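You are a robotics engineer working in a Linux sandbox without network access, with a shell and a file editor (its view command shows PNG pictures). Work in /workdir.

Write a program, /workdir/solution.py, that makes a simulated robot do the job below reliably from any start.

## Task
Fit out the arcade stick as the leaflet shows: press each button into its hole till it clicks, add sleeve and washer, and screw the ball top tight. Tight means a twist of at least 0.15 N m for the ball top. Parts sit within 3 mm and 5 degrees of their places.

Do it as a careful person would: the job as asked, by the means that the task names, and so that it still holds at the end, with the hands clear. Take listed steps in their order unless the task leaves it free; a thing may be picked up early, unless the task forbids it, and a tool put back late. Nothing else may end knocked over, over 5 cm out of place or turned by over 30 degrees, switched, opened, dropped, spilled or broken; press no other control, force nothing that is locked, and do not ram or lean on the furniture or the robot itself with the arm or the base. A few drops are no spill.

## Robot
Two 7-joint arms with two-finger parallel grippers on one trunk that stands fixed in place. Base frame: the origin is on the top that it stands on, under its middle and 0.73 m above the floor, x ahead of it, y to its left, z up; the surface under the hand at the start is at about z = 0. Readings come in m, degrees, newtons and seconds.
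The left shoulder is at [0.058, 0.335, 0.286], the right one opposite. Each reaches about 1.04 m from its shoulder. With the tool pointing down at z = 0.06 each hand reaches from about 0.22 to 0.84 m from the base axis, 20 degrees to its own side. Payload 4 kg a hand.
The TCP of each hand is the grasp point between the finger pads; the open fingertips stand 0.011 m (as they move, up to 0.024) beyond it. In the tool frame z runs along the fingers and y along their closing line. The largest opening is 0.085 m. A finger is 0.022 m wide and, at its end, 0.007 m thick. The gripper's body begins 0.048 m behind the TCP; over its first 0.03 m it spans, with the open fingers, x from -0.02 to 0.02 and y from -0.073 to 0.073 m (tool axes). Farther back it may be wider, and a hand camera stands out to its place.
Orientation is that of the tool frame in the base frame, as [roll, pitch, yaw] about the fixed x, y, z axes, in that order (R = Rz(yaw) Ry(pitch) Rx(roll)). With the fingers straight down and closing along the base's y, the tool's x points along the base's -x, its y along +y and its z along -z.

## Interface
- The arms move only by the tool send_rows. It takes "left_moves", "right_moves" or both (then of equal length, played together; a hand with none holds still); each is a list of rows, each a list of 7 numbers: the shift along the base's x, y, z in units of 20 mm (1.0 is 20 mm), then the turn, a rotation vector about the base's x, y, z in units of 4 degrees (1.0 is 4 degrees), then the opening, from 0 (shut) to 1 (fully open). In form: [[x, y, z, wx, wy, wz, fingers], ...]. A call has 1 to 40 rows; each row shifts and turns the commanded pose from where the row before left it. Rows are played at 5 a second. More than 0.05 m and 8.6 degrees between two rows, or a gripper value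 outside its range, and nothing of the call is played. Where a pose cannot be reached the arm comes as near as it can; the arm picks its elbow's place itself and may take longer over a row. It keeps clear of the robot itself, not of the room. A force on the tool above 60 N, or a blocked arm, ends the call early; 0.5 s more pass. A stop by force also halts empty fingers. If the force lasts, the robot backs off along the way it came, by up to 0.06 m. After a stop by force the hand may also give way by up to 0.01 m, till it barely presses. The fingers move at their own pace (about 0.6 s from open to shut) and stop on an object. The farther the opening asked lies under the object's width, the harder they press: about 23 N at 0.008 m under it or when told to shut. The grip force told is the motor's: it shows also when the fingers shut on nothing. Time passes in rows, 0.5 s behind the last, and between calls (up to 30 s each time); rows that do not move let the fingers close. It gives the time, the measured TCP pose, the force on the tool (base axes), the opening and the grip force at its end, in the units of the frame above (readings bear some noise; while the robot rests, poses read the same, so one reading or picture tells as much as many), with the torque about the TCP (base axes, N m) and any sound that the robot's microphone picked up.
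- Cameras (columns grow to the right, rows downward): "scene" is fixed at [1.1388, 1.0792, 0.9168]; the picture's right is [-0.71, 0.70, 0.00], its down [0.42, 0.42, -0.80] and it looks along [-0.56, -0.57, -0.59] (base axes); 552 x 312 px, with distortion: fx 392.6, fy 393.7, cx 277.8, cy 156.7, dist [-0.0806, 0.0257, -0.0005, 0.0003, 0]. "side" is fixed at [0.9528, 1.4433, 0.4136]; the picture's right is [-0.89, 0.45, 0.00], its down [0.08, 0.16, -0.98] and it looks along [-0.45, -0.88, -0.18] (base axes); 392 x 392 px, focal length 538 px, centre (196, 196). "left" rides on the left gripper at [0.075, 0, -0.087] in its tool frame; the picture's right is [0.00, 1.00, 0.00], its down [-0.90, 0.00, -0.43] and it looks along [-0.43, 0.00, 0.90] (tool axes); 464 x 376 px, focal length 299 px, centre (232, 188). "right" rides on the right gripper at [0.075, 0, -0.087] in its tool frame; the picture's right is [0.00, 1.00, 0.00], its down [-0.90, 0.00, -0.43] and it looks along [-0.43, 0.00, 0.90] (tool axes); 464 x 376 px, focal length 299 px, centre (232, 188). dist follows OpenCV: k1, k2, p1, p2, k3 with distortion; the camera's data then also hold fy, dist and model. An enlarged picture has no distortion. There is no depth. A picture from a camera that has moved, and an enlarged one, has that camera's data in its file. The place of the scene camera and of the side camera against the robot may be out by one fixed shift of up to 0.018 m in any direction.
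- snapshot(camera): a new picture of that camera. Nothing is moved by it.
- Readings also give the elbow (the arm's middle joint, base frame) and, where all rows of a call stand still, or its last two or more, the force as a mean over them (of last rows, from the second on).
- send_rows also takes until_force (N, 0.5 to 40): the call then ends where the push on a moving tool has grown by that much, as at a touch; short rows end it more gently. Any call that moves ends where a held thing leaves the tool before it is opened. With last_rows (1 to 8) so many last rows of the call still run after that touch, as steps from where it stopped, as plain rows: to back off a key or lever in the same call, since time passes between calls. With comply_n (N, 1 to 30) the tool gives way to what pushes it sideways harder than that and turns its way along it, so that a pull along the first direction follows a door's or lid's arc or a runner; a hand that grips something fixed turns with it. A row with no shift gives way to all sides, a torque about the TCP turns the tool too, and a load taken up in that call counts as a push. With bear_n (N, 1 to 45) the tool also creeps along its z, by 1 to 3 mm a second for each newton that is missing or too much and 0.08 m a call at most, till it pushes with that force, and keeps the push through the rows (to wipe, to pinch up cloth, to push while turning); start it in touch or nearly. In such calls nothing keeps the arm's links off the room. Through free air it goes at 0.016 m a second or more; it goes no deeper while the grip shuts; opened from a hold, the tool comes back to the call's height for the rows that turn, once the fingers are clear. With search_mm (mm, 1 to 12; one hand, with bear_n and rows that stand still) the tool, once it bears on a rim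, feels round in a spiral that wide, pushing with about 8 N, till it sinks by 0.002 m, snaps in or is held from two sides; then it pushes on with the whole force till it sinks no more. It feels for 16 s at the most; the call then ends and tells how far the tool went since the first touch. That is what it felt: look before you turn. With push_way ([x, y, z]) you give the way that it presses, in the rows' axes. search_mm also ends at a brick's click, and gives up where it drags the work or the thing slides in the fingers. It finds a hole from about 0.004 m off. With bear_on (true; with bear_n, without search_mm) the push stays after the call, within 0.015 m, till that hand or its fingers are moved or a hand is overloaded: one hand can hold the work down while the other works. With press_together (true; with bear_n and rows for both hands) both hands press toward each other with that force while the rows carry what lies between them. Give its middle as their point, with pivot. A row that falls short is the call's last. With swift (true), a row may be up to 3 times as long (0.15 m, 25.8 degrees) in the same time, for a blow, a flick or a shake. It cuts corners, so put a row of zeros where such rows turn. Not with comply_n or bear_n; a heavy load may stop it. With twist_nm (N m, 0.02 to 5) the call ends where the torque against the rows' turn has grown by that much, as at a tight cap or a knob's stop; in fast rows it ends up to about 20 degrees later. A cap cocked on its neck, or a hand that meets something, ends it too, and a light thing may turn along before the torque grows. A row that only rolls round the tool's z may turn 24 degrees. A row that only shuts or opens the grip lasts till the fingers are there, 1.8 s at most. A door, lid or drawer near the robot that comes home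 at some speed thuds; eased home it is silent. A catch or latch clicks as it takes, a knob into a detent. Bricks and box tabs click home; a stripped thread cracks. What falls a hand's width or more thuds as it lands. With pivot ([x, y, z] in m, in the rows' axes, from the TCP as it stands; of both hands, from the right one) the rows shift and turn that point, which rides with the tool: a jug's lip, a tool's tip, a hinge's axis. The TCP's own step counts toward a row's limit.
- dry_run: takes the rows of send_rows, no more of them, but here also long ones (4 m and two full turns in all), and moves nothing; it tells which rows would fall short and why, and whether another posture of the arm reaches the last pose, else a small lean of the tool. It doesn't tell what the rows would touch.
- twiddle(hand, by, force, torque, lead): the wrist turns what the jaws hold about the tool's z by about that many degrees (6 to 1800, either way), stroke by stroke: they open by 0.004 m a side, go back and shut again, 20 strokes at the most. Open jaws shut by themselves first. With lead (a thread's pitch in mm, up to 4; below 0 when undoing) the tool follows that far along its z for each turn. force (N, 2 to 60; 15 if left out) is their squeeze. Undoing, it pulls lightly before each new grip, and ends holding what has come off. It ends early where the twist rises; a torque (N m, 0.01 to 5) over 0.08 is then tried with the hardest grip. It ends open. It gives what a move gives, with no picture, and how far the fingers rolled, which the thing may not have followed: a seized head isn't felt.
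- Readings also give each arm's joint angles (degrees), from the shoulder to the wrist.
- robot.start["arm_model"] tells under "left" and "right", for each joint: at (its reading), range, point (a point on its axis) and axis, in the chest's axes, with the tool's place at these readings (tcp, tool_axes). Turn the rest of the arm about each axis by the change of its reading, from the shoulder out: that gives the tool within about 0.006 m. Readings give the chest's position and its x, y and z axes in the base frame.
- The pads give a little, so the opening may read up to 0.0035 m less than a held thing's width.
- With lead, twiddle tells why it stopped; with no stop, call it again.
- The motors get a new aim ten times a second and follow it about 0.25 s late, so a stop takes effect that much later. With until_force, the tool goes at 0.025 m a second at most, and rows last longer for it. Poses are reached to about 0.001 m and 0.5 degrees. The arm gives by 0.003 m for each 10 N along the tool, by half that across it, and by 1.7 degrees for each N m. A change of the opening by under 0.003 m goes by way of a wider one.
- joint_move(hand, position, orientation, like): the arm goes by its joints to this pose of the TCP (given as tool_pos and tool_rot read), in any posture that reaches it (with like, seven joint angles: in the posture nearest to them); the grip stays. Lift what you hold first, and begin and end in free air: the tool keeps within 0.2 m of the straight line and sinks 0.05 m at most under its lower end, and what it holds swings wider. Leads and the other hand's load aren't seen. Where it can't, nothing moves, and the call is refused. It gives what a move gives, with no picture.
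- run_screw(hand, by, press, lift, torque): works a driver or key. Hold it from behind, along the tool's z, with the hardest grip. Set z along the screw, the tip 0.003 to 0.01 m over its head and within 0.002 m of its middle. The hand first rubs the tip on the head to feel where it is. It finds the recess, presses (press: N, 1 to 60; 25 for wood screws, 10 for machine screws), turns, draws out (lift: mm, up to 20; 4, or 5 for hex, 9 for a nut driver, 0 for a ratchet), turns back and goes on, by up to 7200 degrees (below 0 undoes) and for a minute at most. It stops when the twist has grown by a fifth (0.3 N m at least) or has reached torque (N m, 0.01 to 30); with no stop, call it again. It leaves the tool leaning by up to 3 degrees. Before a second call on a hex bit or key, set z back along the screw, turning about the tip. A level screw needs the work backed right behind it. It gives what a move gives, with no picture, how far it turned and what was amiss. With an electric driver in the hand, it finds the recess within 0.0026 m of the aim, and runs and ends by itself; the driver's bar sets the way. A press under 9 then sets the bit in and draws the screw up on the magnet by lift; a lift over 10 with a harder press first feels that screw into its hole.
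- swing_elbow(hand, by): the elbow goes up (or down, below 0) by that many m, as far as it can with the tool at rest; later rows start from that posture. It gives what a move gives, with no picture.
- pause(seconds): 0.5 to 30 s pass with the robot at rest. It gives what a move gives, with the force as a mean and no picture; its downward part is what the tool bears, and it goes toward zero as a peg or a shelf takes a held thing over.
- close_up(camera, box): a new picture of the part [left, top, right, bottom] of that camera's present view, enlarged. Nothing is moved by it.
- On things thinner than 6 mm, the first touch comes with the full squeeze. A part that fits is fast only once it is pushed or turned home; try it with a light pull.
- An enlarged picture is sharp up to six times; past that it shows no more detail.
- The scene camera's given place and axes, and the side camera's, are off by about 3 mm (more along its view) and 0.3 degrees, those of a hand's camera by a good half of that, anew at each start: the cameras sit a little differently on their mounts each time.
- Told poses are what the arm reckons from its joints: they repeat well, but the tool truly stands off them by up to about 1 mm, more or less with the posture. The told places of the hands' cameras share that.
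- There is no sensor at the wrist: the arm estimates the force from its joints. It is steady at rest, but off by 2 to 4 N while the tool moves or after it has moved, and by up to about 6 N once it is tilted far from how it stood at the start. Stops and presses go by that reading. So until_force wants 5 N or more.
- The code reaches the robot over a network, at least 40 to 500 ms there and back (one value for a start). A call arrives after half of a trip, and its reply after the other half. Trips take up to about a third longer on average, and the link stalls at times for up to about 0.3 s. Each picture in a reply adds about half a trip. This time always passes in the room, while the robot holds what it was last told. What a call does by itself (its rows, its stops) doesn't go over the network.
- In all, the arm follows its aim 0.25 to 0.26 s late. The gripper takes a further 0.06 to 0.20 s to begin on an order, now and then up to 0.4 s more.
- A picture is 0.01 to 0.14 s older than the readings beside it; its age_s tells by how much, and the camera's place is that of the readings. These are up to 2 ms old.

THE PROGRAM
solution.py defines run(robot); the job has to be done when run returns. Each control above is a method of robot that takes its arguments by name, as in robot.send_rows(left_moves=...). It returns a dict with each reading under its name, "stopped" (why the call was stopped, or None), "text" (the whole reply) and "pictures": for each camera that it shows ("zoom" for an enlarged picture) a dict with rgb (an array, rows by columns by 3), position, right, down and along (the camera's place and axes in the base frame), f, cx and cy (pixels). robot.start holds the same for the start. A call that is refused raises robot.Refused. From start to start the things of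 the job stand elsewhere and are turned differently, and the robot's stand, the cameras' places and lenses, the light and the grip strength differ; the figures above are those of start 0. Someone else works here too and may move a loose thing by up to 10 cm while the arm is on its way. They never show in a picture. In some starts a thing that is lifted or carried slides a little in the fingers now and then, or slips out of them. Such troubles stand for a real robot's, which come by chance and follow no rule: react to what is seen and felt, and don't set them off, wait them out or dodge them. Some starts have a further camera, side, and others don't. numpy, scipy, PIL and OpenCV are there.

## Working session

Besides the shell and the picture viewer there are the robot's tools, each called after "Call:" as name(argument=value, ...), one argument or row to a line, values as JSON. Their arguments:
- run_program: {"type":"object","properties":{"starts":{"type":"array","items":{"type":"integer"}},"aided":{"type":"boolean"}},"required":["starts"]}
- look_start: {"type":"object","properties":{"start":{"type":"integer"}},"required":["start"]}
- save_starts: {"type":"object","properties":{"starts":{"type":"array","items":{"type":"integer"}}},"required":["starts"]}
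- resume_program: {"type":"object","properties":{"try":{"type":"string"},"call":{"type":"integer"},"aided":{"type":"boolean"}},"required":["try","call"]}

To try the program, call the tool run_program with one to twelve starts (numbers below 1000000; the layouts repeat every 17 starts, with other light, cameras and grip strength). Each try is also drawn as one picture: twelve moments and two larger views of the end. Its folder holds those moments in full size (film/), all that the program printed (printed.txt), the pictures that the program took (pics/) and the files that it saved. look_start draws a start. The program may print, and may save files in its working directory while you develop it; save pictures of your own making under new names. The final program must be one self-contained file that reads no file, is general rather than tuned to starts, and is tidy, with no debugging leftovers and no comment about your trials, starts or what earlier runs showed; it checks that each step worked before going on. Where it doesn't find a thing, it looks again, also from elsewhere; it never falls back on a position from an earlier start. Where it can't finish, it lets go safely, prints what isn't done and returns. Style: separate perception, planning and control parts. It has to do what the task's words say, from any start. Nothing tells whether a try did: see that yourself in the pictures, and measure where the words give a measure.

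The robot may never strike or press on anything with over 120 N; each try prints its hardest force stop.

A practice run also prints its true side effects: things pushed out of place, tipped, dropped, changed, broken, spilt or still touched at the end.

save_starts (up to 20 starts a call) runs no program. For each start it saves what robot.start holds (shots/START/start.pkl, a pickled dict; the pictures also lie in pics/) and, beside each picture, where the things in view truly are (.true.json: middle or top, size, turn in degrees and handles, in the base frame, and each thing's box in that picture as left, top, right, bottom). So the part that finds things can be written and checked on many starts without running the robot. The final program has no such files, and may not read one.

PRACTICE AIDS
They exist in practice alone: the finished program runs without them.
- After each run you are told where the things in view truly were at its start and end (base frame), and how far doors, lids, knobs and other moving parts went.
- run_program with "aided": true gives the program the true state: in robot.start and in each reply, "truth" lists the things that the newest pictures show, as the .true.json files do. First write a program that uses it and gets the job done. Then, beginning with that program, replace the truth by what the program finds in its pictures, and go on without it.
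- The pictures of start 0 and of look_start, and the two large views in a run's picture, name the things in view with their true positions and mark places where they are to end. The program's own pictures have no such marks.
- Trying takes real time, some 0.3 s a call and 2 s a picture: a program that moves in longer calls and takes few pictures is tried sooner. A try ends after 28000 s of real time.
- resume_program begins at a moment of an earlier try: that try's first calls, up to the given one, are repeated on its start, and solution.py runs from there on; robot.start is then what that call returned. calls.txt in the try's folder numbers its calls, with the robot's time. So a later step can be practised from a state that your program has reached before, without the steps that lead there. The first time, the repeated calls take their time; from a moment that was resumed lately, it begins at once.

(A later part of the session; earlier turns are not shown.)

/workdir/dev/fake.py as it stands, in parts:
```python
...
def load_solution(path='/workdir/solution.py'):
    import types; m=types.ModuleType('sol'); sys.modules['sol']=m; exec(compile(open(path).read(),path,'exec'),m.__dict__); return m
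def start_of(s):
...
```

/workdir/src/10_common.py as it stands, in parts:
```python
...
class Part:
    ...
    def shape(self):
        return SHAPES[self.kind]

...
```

View /workdir/start0/pics/000_scene.png

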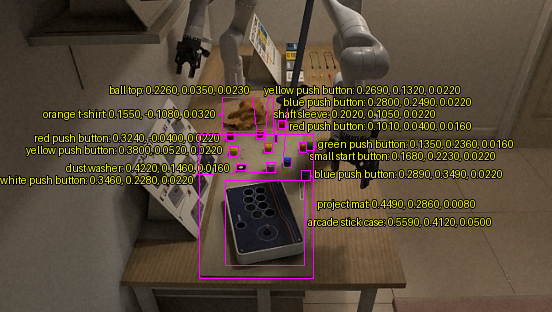

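```bash
cd /workdir && cat dev/e4.py dev/base1.py; ls runs/007_start9 runs/009_start17 | head -80; cat runs/007_start9/printed.txt | head -120; cat tmp/p5.py tmp/p6.py
```

```text
def run(robot):
    a=Hand(robot,'left'); b=Hand(robot,'right'); S=robot.start
    b.go([0.25,-0.28,0.3],down(0),quiet=True)
    t=thing(S,'arcade stick case'); c=np.array(t['centre']); c[2]=0.058
    cams=[]
    for yaw,pitch,dist in [(-20,-20,0.28),(-110,5,0.24)]:
        a.go(*lookat(c,yaw,pitch,dist),quiet=True,extra=1); cams.append(a.snap())
    pose,cal=ringfit(cams,np.r_[c,0,0,np.radians(t['yaw'])])
    H=world(pose,RINGS[:1,:2])[0]; H[2]=0.058
    R=down(-70)
    a.go([0.35,0.1,0.2],R,quiet=True)
    for t in S['truth']:
        if t.get('tilt',0)>10:
            for yaw,pitch in [(-70,0),(-120,15)]:
                a.go(*lookat(t['centre'],yaw,pitch,0.2),quiet=True,extra=1); a.zoom(t['centre'],45)
    # sleeve
    B=np.array(thing(S,'shaft sleeve')['centre']); w=0.0126
    a.go(B+[0,0,0.08],R,g=(w+0.02)/0.085,extra=1,quiet=True); a.zoom(B,45)
    a.go([B[0],B[1],B[2]+0.006+tip(w)],R,step=0.01,extra=1,quiet=True)
    a.go(g=0,extra=3)
    a.go([B[0],B[1],0.17],quiet=True)
    a.go(H+[0,0,0.037+0.022+tip(w)+0.004],extra=1); a.zoom(H+[0,0,0.04],50); print(tr(a.Z,'shaft sleeve'))
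    a.go(H+[0,0,0.022+tip(w)-0.012],step=0.002,until_force=7)
    print(tr(zoomf(robot,'side',H,32),'shaft sleeve'))
    a.go(g=0.3,extra=3,quiet=True)
    a.go(H+[0,0,0.1],step=0.02,quiet=True); a.zoom(H+[0,0,0.02],50); print(tr(a.Z,'shaft sleeve'))
    # washer
    B=np.array(thing(S,'dust washer')['centre']); w=0.036
    a.go(B+[0,0,0.15],R,g=(w+0.014)/0.085,quiet=True)
    a.go(B+[0,0,0.06],extra=1,quiet=True); a.zoom(B,60)
    a.go([B[0],B[1],B[2]-0.003+tip(w)],R,step=0.01,extra=1,quiet=True)
    a.go(g=0,extra=3)
    a.go([B[0],B[1],0.15],quiet=True)
    a.go(H+[0,0,0.037-0.003+tip(w)+0.004],extra=1); a.zoom(H+[0,0,0.035],60); print(tr(a.Z,'dust washer'))
    a.go(H+[0,0,tip(w)+0.001],step=0.002,until_force=7)
    print(tr(zoomf(robot,'side',H,32),'dust washer'))
    a.go(g=0.55,extra=3,quiet=True)
    a.go(H+[0,0,0.1],step=0.02,quiet=True); a.zoom(H+[0,0,0.02],50); print(tr(a.Z,'shaft sleeve','dust washer'))
    # ball
    B=np.array(thing(S,'ball top')['centre']); w=0.034
    a.go(B+[0,0,0.15],R,g=(w+0.016)/0.085,quiet=True)
    a.go(B+[0,0,0.07],extra=1,quiet=True); a.zoom(B,55)
    a.go([B[0],B[1],B[2]-0.010+tip(w)],R,step=0.01,extra=1,quiet=True)
    a.go(g=0,extra=3)
    a.go([B[0],B[1],0.17],quiet=True)
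    z=0.037+0.0165-0.010+tip(w)
    a.go(H+[0,0,z+0.03],quiet=True)
    a.go(H+[0,0,z+0.004],extra=1,step=0.01); a.zoom(H+[0,0,0.045],60); print(tr(zoomf(robot,'side',H+[0,0,0.03],32),'ball top'))
    a.go(H+[0,0,z-0.012],step=0.001,until_force=6)
    print(tr(zoomf(robot,'side',H+[0,0,0.03],32),'ball top'))
    for i in range(3):
        a.call('twiddle',hand='left',by=1800,lead=1.0,torque=0.25,force=15)
        print(tr(zoomf(robot,'side',H+[0,0,0.03],32),'ball top'), a.L['left_tool_rot'], a.L['left_joint angles'])
        if 'twist' in a.L['text'] or 'torque' in extra(a.L): break
    a.p,a.R=a.pose(); a.g=0.6
    a.go(a.p+[0,0,0.08],step=0.02)
import numpy as np, cv2, time
from scipy import ndimage as ndi
from scipy.optimize import least_squares
from scipy.spatial.transform import Rotation as Rot
np.set_printoptions(precision=4,suppress=True,linewidth=200)
def Rof(rpy): return Rot.from_euler('xyz',rpy,degrees=True).as_matrix()
def down(yaw,pitch=0.0):
    return Rot.from_euler('z',yaw,degrees=True).as_matrix()@Rot.from_euler('y',-pitch,degrees=True).as_matrix()@np.diag([-1.,1,-1])
def tip(gap): return 0.0242+(np.sqrt(57.15**2-(gap*500-4.9)**2)-56.94)/1000
def lookat(P,yaw,pitch,dist):
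    R=down(yaw,pitch); return np.array(P)-R@np.array([-0.4316,0,0.902])*dist-R@[0.075,0,-0.087],R
def thing(L,name,k=0): return [t for t in L['truth'] if t['name']==name][k]
def extra(L):
    std=('t:','left_','right_','chest','left joints','right joints')
    return ' / '.join(l for l in L['text'].split('\n') if not l.startswith(std)).replace('the force on the tool changed by as much as was asked; the commanded pose now lies on the row\'s line, as far along as the tool got','TOUCH')
class Hand:
    def __init__(s,robot,h):
        s.r=robot; s.h=h; s.L=robot.start; s.g=1.0; s.p,s.R=s.pose()
    def pose(s): return np.array(s.L[s.h+'_tool_pos']),Rof(s.L[s.h+'_tool_rot'])
    def show(s,m=''):
        L=s.L;h=s.h; p,R=s.pose()
        print(m,'t',L['t'],p,'e',((p-s.p)*1000).round(1),'F',L[h+'_ft_force'],'Tz',L[h+'_wrist_torque'][2],'gap',L[h+'_finger_gap'],L[h+'_gripper_force'],'|',extra(L))
    def go(s,p=None,R=None,g=None,step=0.04,rs=8,extra=0,quiet=False,**kw):
        p=s.p if p is None else np.array(p,float); R=s.R if R is None else R
        if g is not None: s.g=g
        d=p-s.p; w=np.degrees(Rot.from_matrix(R@s.R.T).as_rotvec())
        n=int(max(1,np.ceil(np.linalg.norm(d)/step),np.ceil(np.linalg.norm(w)/rs)))
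        rows=[list(d/n/0.02)+list(w/n/4)+[s.g]]*n+[[0]*6+[s.g]]*extra
        s.L=s.r.send_rows(**{s.h+'_moves':[[float(x) for x in r] for r in rows]},**kw)
        q,Q=s.pose()
        if 'out of reach' in s.L['text']: s.p,s.R=q,Q
        elif s.L['stopped'] and d@d>0: s.p=s.p+d*((q-s.p)@d)/(d@d); s.R=R
        elif 'bear_n' in kw: s.p,s.R=q,R
        else: s.p,s.R=p,R
        if not quiet or extra_(s.L): s.show('go')
        return s.L
    def call(s,name,**kw):
        s.L=getattr(s.r,name)(**kw); s.show(name); return s.L
    def zoom(s,P,half):
        p,R=s.pose(); d=(np.array(P)-p)@R-[0.075,0,-0.087]; z=d@[-0.4316,0,0.902]
        u=232+299.4*d[1]/z; v=188+299.4*(d@[-0.902,0,-0.4316])/z; hh=half*376/464
        u=np.clip(u,half,464-half); v=np.clip(v,hh,376-hh)
        s.Z=s.r.close_up(camera=s.h,box=[float(u-half),float(v-hh),float(u+half),float(v+hh)]); return s.Z['pictures']['zoom']
    def snap(s):
        s.Z=s.r.snapshot(camera=s.h); return s.Z['pictures'][s.h]
extra_=extra
def zoomf(robot,name,P,half):
    cam=robot.start['pictures'][name]; d=np.array(P)-cam['position']; z=d@cam['along']
    u=cam['cx']+cam['f']*(d@cam['right'])/z; v=cam['cy']+cam['f']*(d@cam['down'])/z
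    H,W=cam['rgb'].shape[:2]; hh=half*H/W
    u=np.clip(u,half,W-half); v=np.clip(v,hh,H-hh)
    return robot.close_up(camera=name,box=[u-half,v-hh,u+half,v+hh])
def tr(L,*names): return [(x['name'][:9],x['centre'],x['yaw'],x['tilt']) for x in L['truth'] if x['name'] in names]
RINGS=np.array([[-82,0,29.6],[-34,70,15.05],[-2,14,17.75],[34,28,17.75],[70,28,17.75],[106,22,17.75],[-2,-25,17.75],[34,-11,17.75],[70,-11,17.75],[106,-17,17.75]])/1000
def proj(c,P,cal):
    M=np.array([c['right'],c['down'],c['along']]); X=(np.asarray(P)-c['position'])@M.T
    X=Rot.from_rotvec(cal[3:6]).apply(X.reshape(-1,3)-cal[:3]).reshape(X.shape)
    return np.stack([c['cx']+c['f']*X[...,0]/X[...,2],c['cy']+c['f']*X[...,1]/X[...,2]],-1)
def world(pose,xy): return pose[:3]+Rot.from_euler('xyz',pose[3:]).apply(np.c_[xy,np.zeros(len(xy))])
def back(c,cal,pose,uv):
    M=np.array([c['right'],c['down'],c['along']])
    d=np.c_[(uv[:,0]-c['cx'])/c['f'],(uv[:,1]-c['cy'])/c['f'],np.ones(len(uv))]
    d=Rot.from_rotvec(cal[3:6]).inv().apply(d)@M; o=c['position']+cal[:3]@M
    R=Rot.from_euler('xyz',pose[3:]).as_matrix(); d=d@R; o=(o-pose[:3])@R
    return (o-d*(o[2]/d[:,2:]))[:,:2]
def ringfit(cams,pose):
    cal=np.zeros(6); th=np.linspace(0,2*np.pi,48,endpoint=False); rings=RINGS
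    for w in [0.005,0.003,0.0012]:
        obs=[]; s=np.linspace(-w,w,41)
        for c in cams:
            g=ndi.gaussian_filter(c['rgb'].astype(np.float32).min(2),0.7); U=[];K=[]
            for k,(x,y,r) in enumerate(rings):
                xy=np.stack([x+(r+s)*np.cos(th)[:,None],y+(r+s)*np.sin(th)[:,None]],-1)
                uv=proj(c,world(pose,xy.reshape(-1,2)),cal).reshape(48,41,2)
                v=ndi.map_coordinates(g,[uv[...,1]-0.5,uv[...,0]-0.5],order=3,cval=0); i=v.argmax(1)
                for a in range(48):
                    o=np.delete(rings,k,0)
                    if (np.abs(np.hypot(*(o[:,:2]-xy[a,20]).T)-o[:,2])).min()<0.003: continue
                    if 0<i[a]<40 and v[a,i[a]]>1.2*max(v[a,0],v[a,-1]) and v[a,i[a]]>40 and v[a].min()>0: U.append(uv[a,i[a]]);K.append(k)
            obs.append((np.array(U),np.array(K)))
        def res(x):
            return np.concatenate([(np.hypot(*(back(c,x[6:],x[:6],U)-rings[K,:2]).T)-rings[K,2])*1000 for c,(U,K) in zip(cams,obs)]+[x[6:]*[500,500,500,300,300,300]])
        r=least_squares(res,np.r_[pose,cal],loss='soft_l1',f_scale=0.2,x_scale=0.001); pose,cal=r.x[:6],r.x[6:]
    print('case',len(r.fun),np.median(np.abs(r.fun)).round(3),pose[:3],np.degrees(pose[3:]),cal[:3]*1000,np.degrees(cal[3:]))
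    return pose,cal
runs/007_start9:
calls.txt
film
film.png
pics
printed.txt
solution.py

runs/009_start17:
calls.log
calls.txt
film
film.png
log.pkl
p001.png
p003.png
p005.png
p006.png
p007.png
p008.png
p009.png
p010.png
p012.png
p013.png
p015.png
p016.png
p017.png
p018.png
p020.png
p021.png
p022.png
p023.png
p025.png
p027.png
p029.png
pics
printed.txt
solution.py
case 870 0.059 [0.5139 0.3596 0.0594] [  -0.174     0.0287 -146.5814] [ 0.66   -0.1649  0.028 ] [-0.0671  0.0612  0.0094]
go t 12.5 [0.2158 0.2144 0.1214] e [0. 0. 0.] F [0.5, -0.7, -0.5] Tz -0.04 gap 0.0851 0.0 | left hand out of reach, approached as far as the arm can: row 6 (row 6: joint 4 at its end (1 is at the shoulder); short by 0.023 m and 0.0 degrees)
go t 15.1 [0.2177 0.2215 0.1196] e [0. 0. 0.] F [0.2, -0.8, -0.2] Tz -0.09 gap 0.0851 0.0 | left hand out of reach, approached as far as the arm can: row 2 (row 2: joint 4, 7 at its end (1 is at the shoulder); short by 0.004 m and 4.0 degrees)
go t 22.8 [0.1071 0.07   0.0526] e [0.1 0.  0.2] F [-0.6, -0.8, 1.0] Tz -0.04 gap 0.0132 19.4 | 
go t 28.3 [0.583  0.4043 0.146 ] e [ 0.7 -0.4  0.6] F [-0.1, 0.4, 0.1] Tz -0.15 gap 0.0132 19.9 | 
[('shaft sle', [0.583, 0.404, 0.115], 100.0, 1)]
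go t 34.7 [0.5829 0.4042 0.0986] e [ 0.6 -0.5  0. ] F [-0.3, -0.1, 0.4] Tz -0.03 gap 0.0132 20.0 | stopped in row 27 (left hand): TOUCH
[('shaft sle', [0.583, 0.404, 0.068], 101.0, 0)]
[('shaft sle', [0.583, 0.404, 0.068], 101.0, 0)]
go t 46.4 [0.4232 0.0752 0.0358] e [ 1.2 -0.8 -0.1] F [-0.5, 1.1, 0.4] Tz 0.02 gap 0.0392 19.5 | 
go t 50.5 [0.5826 0.4042 0.1184] e [ 0.3 -0.5 -0.5] F [-1.3, -1.2, -0.2] Tz -0.05 gap 0.0392 19.3 | 
[('dust wash', [0.582, 0.404, 0.1], -135.0, 4)]
go t 53.8 [0.5834 0.4039 0.1039] e [ 1.1 -0.8  0. ] F [-1.4, 0.3, 0.0] Tz -0.09 gap 0.0392 20.0 | stopped in row 11 (left hand): TOUCH
[('dust wash', [0.583, 0.404, 0.085], -135.0, 4)]
[('shaft sle', [0.583, 0.404, 0.068], 101.0, 0), ('dust wash', [0.583, 0.404, 0.059], -134.0, 0)]
go t 66.2 [0.2925 0.0966 0.0363] e [ 0.5 -0.4  0.2] F [-0.6, -0.6, 0.7] Tz -0.06 gap 0.0332 20.0 | 
go t 72.3 [0.5827 0.4043 0.1289] e [ 0.4 -0.4  0.3] F [1.2, 0.3, -0.3] Tz 0.04 gap 0.0332 19.7 | 
[('ball top', [0.583, 0.404, 0.115], 48.0, 0)]
go t 76.2 [0.583  0.4037 0.1183] e [ 0.7 -1.   0. ] F [0.7, 0.8, 0.0] Tz 0.05 gap 0.0332 19.7 | stopped in row 13 (left hand): TOUCH
[('ball top', [0.583, 0.403, 0.105], 48.0, 0)]
twiddle t 142.5 [0.5821 0.4041 0.1166] e [-0.2 -0.6 -1.7] F [0.9, 0.0, -0.3] Tz -0.03 gap 0.0488 0.0 | fingers rolled: 1020.0 / strokes: 6
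[('ball top', [0.583, 0.404, 0.102], 107.0, 0)] [179.3, 0.1, 169.7] [-32.3, 48.4, -45.0, 84.5, 37.4, 62.4, 169.7]
twiddle t 195.1 [0.5826 0.4036 0.1154] e [ 0.3 -1.1 -2.9] F [-0.5, 0.1, -0.2] Tz -0.08 gap 0.0493 0.0 | fingers rolled: 425.0 / strokes: 5 / stopped: the twist at the wrist rose to the torque asked for
[('ball top', [0.583, 0.404, 0.101], 39.0, 0)] [-179.6, 0.7, -20.6] [-9.6, 40.6, -3.1, 84.6, 3.3, 55.4, 25.9]
go t 197.1 [0.5824 0.404  0.1955] e [-0.2  0.4  0.1] F [0.9, 0.0, -1.0] Tz -0.04 gap 0.0513 0.0 | 
import sys; sys.path.insert(0,'/workdir/dev')
from data import *
from fake import *
S=load_solution()
ims=[]; COL=dict(red=(0,0,255),start=(0,128,255),yellow=(0,255,255),green=(0,255,0),blue=(255,0,0),white=(255,255,255),sleeve=(255,0,255),washer=(255,255,0))
for d in sorted(glob.glob('/workdir/runs/009*')):
    L=load_run(d); w=S.true_world(L['start']['truth']); TP=S.true_parts(L['start']['truth'])
    for p in L['pics']:
        if p['zoom'] or p['cam']!='left': continue
        v=view_of(S,p); im=draw(S,v,[]); im[v.open_pixels==0,1]+=40; miss=[]; nf={}
        for k in COL:
            c=[x for x in S.spot_parts(v,k,0.022) if w.leaflet.to_local(x)[1]<0 and not w.over_case(v.on_plane(v.project(x),w.case.p),0.005)]
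            for x in c: cv2.circle(im,tuple(v.project(x).astype(int)),6+list(COL).index(k),COL[k],1)
            mine=[t[1] for t in TP if t[0]==k or (k=='red' and t[0]=='ball')]
            for t in mine:
                if v.inside(v.project(t),20) and v.sees(t[None],0.008)[0]:
                    e=min([S.length(v.on_plane(v.project(x),t)-t) for x in c]+[9])
                    if e>0.011: miss.append((k,round(e*1000)))
            if k in('sleeve','washer','white'): c=[x for x in c if all(S.length(x-t[1])>0.028 for t in TP if t[0] not in('sleeve','washer','white'))]
            f=[min(S.length(x-t) for t in mine)>0.02 for x in c]; nf[k]=(sum(f),f.index(False) if False in f else None) if sum(f) else None
        print(d[-2:],p['n'],'miss',miss,'false',{k:x for k,x in nf.items() if x}); ims.append(im)

import sys; sys.path.insert(0,'/workdir/dev')
from data import *
from fake import *
S=load_solution()
t0=time.time(); rng=np.random.default_rng(1); sc=[]
for d in sorted(glob.glob('/workdir/runs/009*')):
    L=load_run(d)
    for p in L['pics']:
        if not p['zoom']: continue
        v=view_of(S,p); k=p['note']['kind']; mid=p['note']['middle']
        tr=min(S.true_parts(L['start']['truth']),key=lambda t:S.length(t[1]-mid))
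        for kk in sorted({k,'white','sleeve'}|({'start','yellow','red'} if k in('start','yellow','red') else set())):
            b=S.identify_part(v,kk,mid+np.r_[rng.uniform(-0.006,0.006,2),0],0.003)
            right=b is not None and b.kind==k and S.length(b.middle-mid)<0.009 and abs(b.tilt-tr[3])<6
            if kk==k and right: sc.append((round(b.score,2),k))
            if (kk==k and not right) or (kk!=k and b is not None and not right): print(d[-2:],p['n'],k,'as',kk,'->',b and (b.kind,((b.middle-mid)*1000).round(1),round(b.tilt),round(b.score,2),round(b.evidence)))
print(time.time()-t0,sorted(sc)[:12])
```

```bash
cd /workdir && cat > tmp/q1.py <<'E'
import sys; sys.path.insert(0,'/workdir/dev')
from data import *
from fake import *
S=load_solution()
for s in range(17):
    d=start_of(s); o=[]
    for h in('left','right'):
        R=S.Rotation.from_euler('xyz',d[h+'_tool_rot'],degrees=True).as_matrix(); p=d['pictures'][h]
        o.append((((np.array(p['position'])-d[h+'_tool_pos'])@R*1000).round(1),(np.array(p['along'])@R).round(3),round(p['f'],1),p['rgb'].shape[:2],p['cx']))
    print(s,o,list(d['pictures']))
E
python3 tmp/q1.py; head -12 runs/009_start17/calls.log; cat dev/mont.py; ls runs/005_start7/pics | head -60; python3 - <<'E'
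import sys; sys.path.insert(0,'/workdir/dev')
import cv2,glob,numpy as np
fs=[glob.glob(f'/workdir/runs/005_start7/pics/{n}_zoom.png')[0] for n in('055','060','067')]+[glob.glob(f'/workdir/runs/007_start9/pics/{n}_zoom.png')[0] for n in('021','027','037','043','055')]
ims=[cv2.resize(cv2.imread(f),(464,376)) for f in fs]
cv2.imwrite('/workdir/tmp/a.png',np.vstack([np.hstack(ims[:4]),np.hstack(ims[4:])]))
E
```

```text
0 [(array([ 75.5,   0.4, -87.6]), array([-0.432,  0.   ,  0.902]), 299.4, (376, 464), 232.0), (array([ 75.8,  -0.3, -88. ]), array([-0.432, -0.   ,  0.902]), 299.4, (376, 464), 232.0)] ['scene', 'right', 'left', 'side']
1 [(array([ 74.4,  -0.9, -87.7]), array([-0.429, -0.001,  0.903]), 299.4, (376, 464), 232.0), (array([ 74.4,  -0. , -87.5]), array([-0.428, -0.   ,  0.904]), 299.4, (376, 464), 232.0)] ['scene', 'right', 'left', 'side']
2 [(array([ 75.5,   0.7, -87.7]), array([-0.43 , -0.001,  0.903]), 299.4, (376, 464), 232.0), (array([ 75.6,  -0.3, -87.2]), array([-0.43 , -0.001,  0.903]), 299.4, (376, 464), 232.0)] ['scene', 'right', 'left', 'side']
3 [(array([ 75.1,  -0.7, -87.6]), array([-0.431,  0.001,  0.902]), 299.4, (376, 464), 232.0), (array([ 74.1,  -0.4, -87.1]), array([-0.431,  0.001,  0.902]), 299.4, (376, 464), 232.0)] ['scene', 'right', 'left', 'side']
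4 [(array([ 74.4,  -0.3, -87.6]), array([-0.431, -0.001,  0.902]), 299.4, (376, 464), 232.0), (array([ 74.6,   0.3, -87.5]), array([-0.431, -0.002,  0.902]), 299.4, (376, 464), 232.0)] ['scene', 'right', 'left', 'side']
5 [(array([ 75.3,   0.6, -87.5]), array([-0.433,  0.   ,  0.902]), 299.4, (376, 464), 232.0), (array([ 75.4,  -0. , -87.3]), array([-0.433, -0.001,  0.902]), 299.4, (376, 464), 232.0)] ['scene', 'right', 'left', 'side']
6 [(array([ 74.4,  -0.1, -87.8]), array([-0.431, -0.   ,  0.902]), 299.4, (376, 464), 232.0), (array([ 74.5,   0.6, -87.3]), array([-0.43 , -0.   ,  0.903]), 299.4, (376, 464), 232.0)] ['scene', 'right', 'left', 'side']
7 [(array([ 74.6,  -0.9, -87.4]), array([-0.43 , -0.001,  0.903]), 299.4, (376, 464), 232.0), (array([ 74.5,  -0.2, -87.6]), array([-0.429, -0.001,  0.903]), 299.4, (376, 464), 232.0)] ['scene', 'right', 'left', 'side']
8 [(array([ 75.6,   1.1, -87.6]), array([-0.43 , -0.001,  0.903]), 299.4, (376, 464), 232.0), (array([ 76. ,  -0.1, -87.9]), array([-0.429, -0.001,  0.903]), 299.4, (376, 464), 232.0)] ['scene', 'right', 'left', 'side']
9 [(array([ 75.6,   0.3, -87.7]), array([-0.429,  0.002,  0.903]), 299.4, (376, 464), 232.0), (array([ 75.6,  -0.7, -87.6]), array([-0.43 ,  0.002,  0.903]), 299.4, (376, 464), 232.0)] ['scene', 'right', 'left', 'side']
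10 [(array([ 75.5,  -0.2, -87.7]), array([-0.43 , -0.   ,  0.903]), 299.4, (376, 464), 232.0), (array([ 74.8,  -0.5, -87.3]), array([-0.43 , -0.   ,  0.903]), 299.4, (376, 464), 232.0)] ['scene', 'right', 'left', 'side']
11 [(array([ 75.7,   0.4, -87.4]), array([-0.43 , -0.001,  0.903]), 299.4, (376, 464), 232.0), (array([ 75.3,  -0.5, -87.4]), array([-0.429,  0.   ,  0.903]), 299.4, (376, 464), 232.0)] ['scene', 'right', 'left', 'side']
12 [(array([ 75.4,   0.1, -87.6]), array([-0.43 ,  0.001,  0.903]), 299.4, (376, 464), 232.0), (array([ 75.5,  -0.2, -87.4]), array([-0.429,  0.001,  0.903]), 299.4, (376, 464), 232.0)] ['scene', 'right', 'left', 'side']
13 [(array([ 74.9,   0.9, -87.5]), array([-0.43 , -0.001,  0.903]), 299.4, (376, 464), 232.0), (array([ 75.4,   0.1, -87.3]), array([-0.431,  0.001,  0.903]), 299.4, (376, 464), 232.0)] ['scene', 'right', 'left', 'side']
14 [(array([ 74.5,  -0.3, -87.5]), array([-0.43 , -0.001,  0.903]), 299.4, (376, 464), 232.0), (array([ 74.4,   0.7, -87.2]), array([-0.43 ,  0.   ,  0.903]), 299.4, (376, 464), 232.0)] ['scene', 'right', 'left', 'side']
15 [(array([ 75.7,  -0.8, -87.5]), array([-0.43 ,  0.001,  0.903]), 299.4, (376, 464), 232.0), (array([ 74.6,  -0.6, -87.8]), array([-0.429,  0.001,  0.903]), 299.4, (376, 464), 232.0)] ['scene', 'right', 'left', 'side']
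16 [(array([ 74.8,  -0.6, -88. ]), array([-0.431,  0.001,  0.902]), 299.4, (376, 464), 232.0), (array([ 74.5,   0.1, -87.2]), array([-0.432,  0.001,  0.902]), 299.4, (376, 464), 232.0)] ['scene', 'right', 'left', 'side']
1 snapshot scene 
2 joint_move l t 5.2 [0.5425, 0.3839, 0.3474] [179.9, -26.1, 59.8] F [-0.7, 0.9, 0.6] gap 0.0851 q [10, 15, 2, 87, 25, 69, -75]  
3 snapshot left 
4 joint_move l t 8.3 [0.387, 0.1496, 0.3093] [179.9, -26.3, 0.1] F [1.7, 1.5, 0.1] gap 0.0851 q [35, -4, -8, 116, 22, 50, -54]  
5 snapshot left 
6 close_up left 
7 close_up left 
8 close_up left 
9 close_up left 
10 close_up left 
11 joint_move l t 13.9 [0.454, 0.0705, 0.2377] [-179.9, 22.0, 79.9] F [-2.0, 0.5, -0.6] gap 0.0851 q [20, 23, 2, 96, -26, 61, -86]  
12 snapshot left 
import sys,cv2,numpy as np
def mont(files,cols,scale,out='/workdir/tmp/a.png',label=True):
    ims=[cv2.imread(f) if isinstance(f,str) else f for f in files]
    H=max(i.shape[0] for i in ims); W=max(i.shape[1] for i in ims)
    t=[]
    for f,i in zip(files,ims):
        c=np.zeros((H,W,3),np.uint8); c[:i.shape[0],:i.shape[1]]=i
        c=cv2.resize(c,None,fx=scale,fy=scale,interpolation=cv2.INTER_CUBIC if scale>1 else cv2.INTER_AREA)
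        if label and isinstance(f,str): cv2.putText(c,f.split('/')[-1][:-4],(3,14),0,0.45,(0,255,255),1)
        t.append(c)
    while len(t)%cols: t.append(np.zeros_like(t[0]))
    cv2.imwrite(out,np.vstack([np.hstack(t[r:r+cols]) for r in range(0,len(t),cols)]))
if __name__=='__main__':
    mont(sys.argv[4:],int(sys.argv[2]),float(sys.argv[3]),'/workdir/tmp/'+sys.argv[1]+'.png')
000_left.json
000_left.png
000_right.json
000_right.png
000_scene.json
000_scene.png
000_side.json
000_side.png
003_left.json
003_left.png
004_zoom.json
004_zoom.png
007_left.json
007_left.png
008_zoom.json
008_zoom.png
011_left.json
011_left.png
012_zoom.json
012_zoom.png
015_left.json
015_left.png
016_zoom.json
016_zoom.png
018_left.json
018_left.png
020_zoom.json
020_zoom.png
021_zoom.json
021_zoom.png
024_zoom.json
024_zoom.png
025_zoom.json
025_zoom.png
027_zoom.json
027_zoom.png
030_zoom.json
030_zoom.png
032_zoom.json
032_zoom.png
033_left.json
033_left.png
035_zoom.json
035_zoom.png
037_left.json
037_left.png
039_zoom.json
039_zoom.png
040_left.json
040_left.png
043_zoom.json
043_zoom.png
044_left.json
044_left.png
046_zoom.json
046_zoom.png
047_left.json
047_left.png
054_right.json
054_right.png
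```

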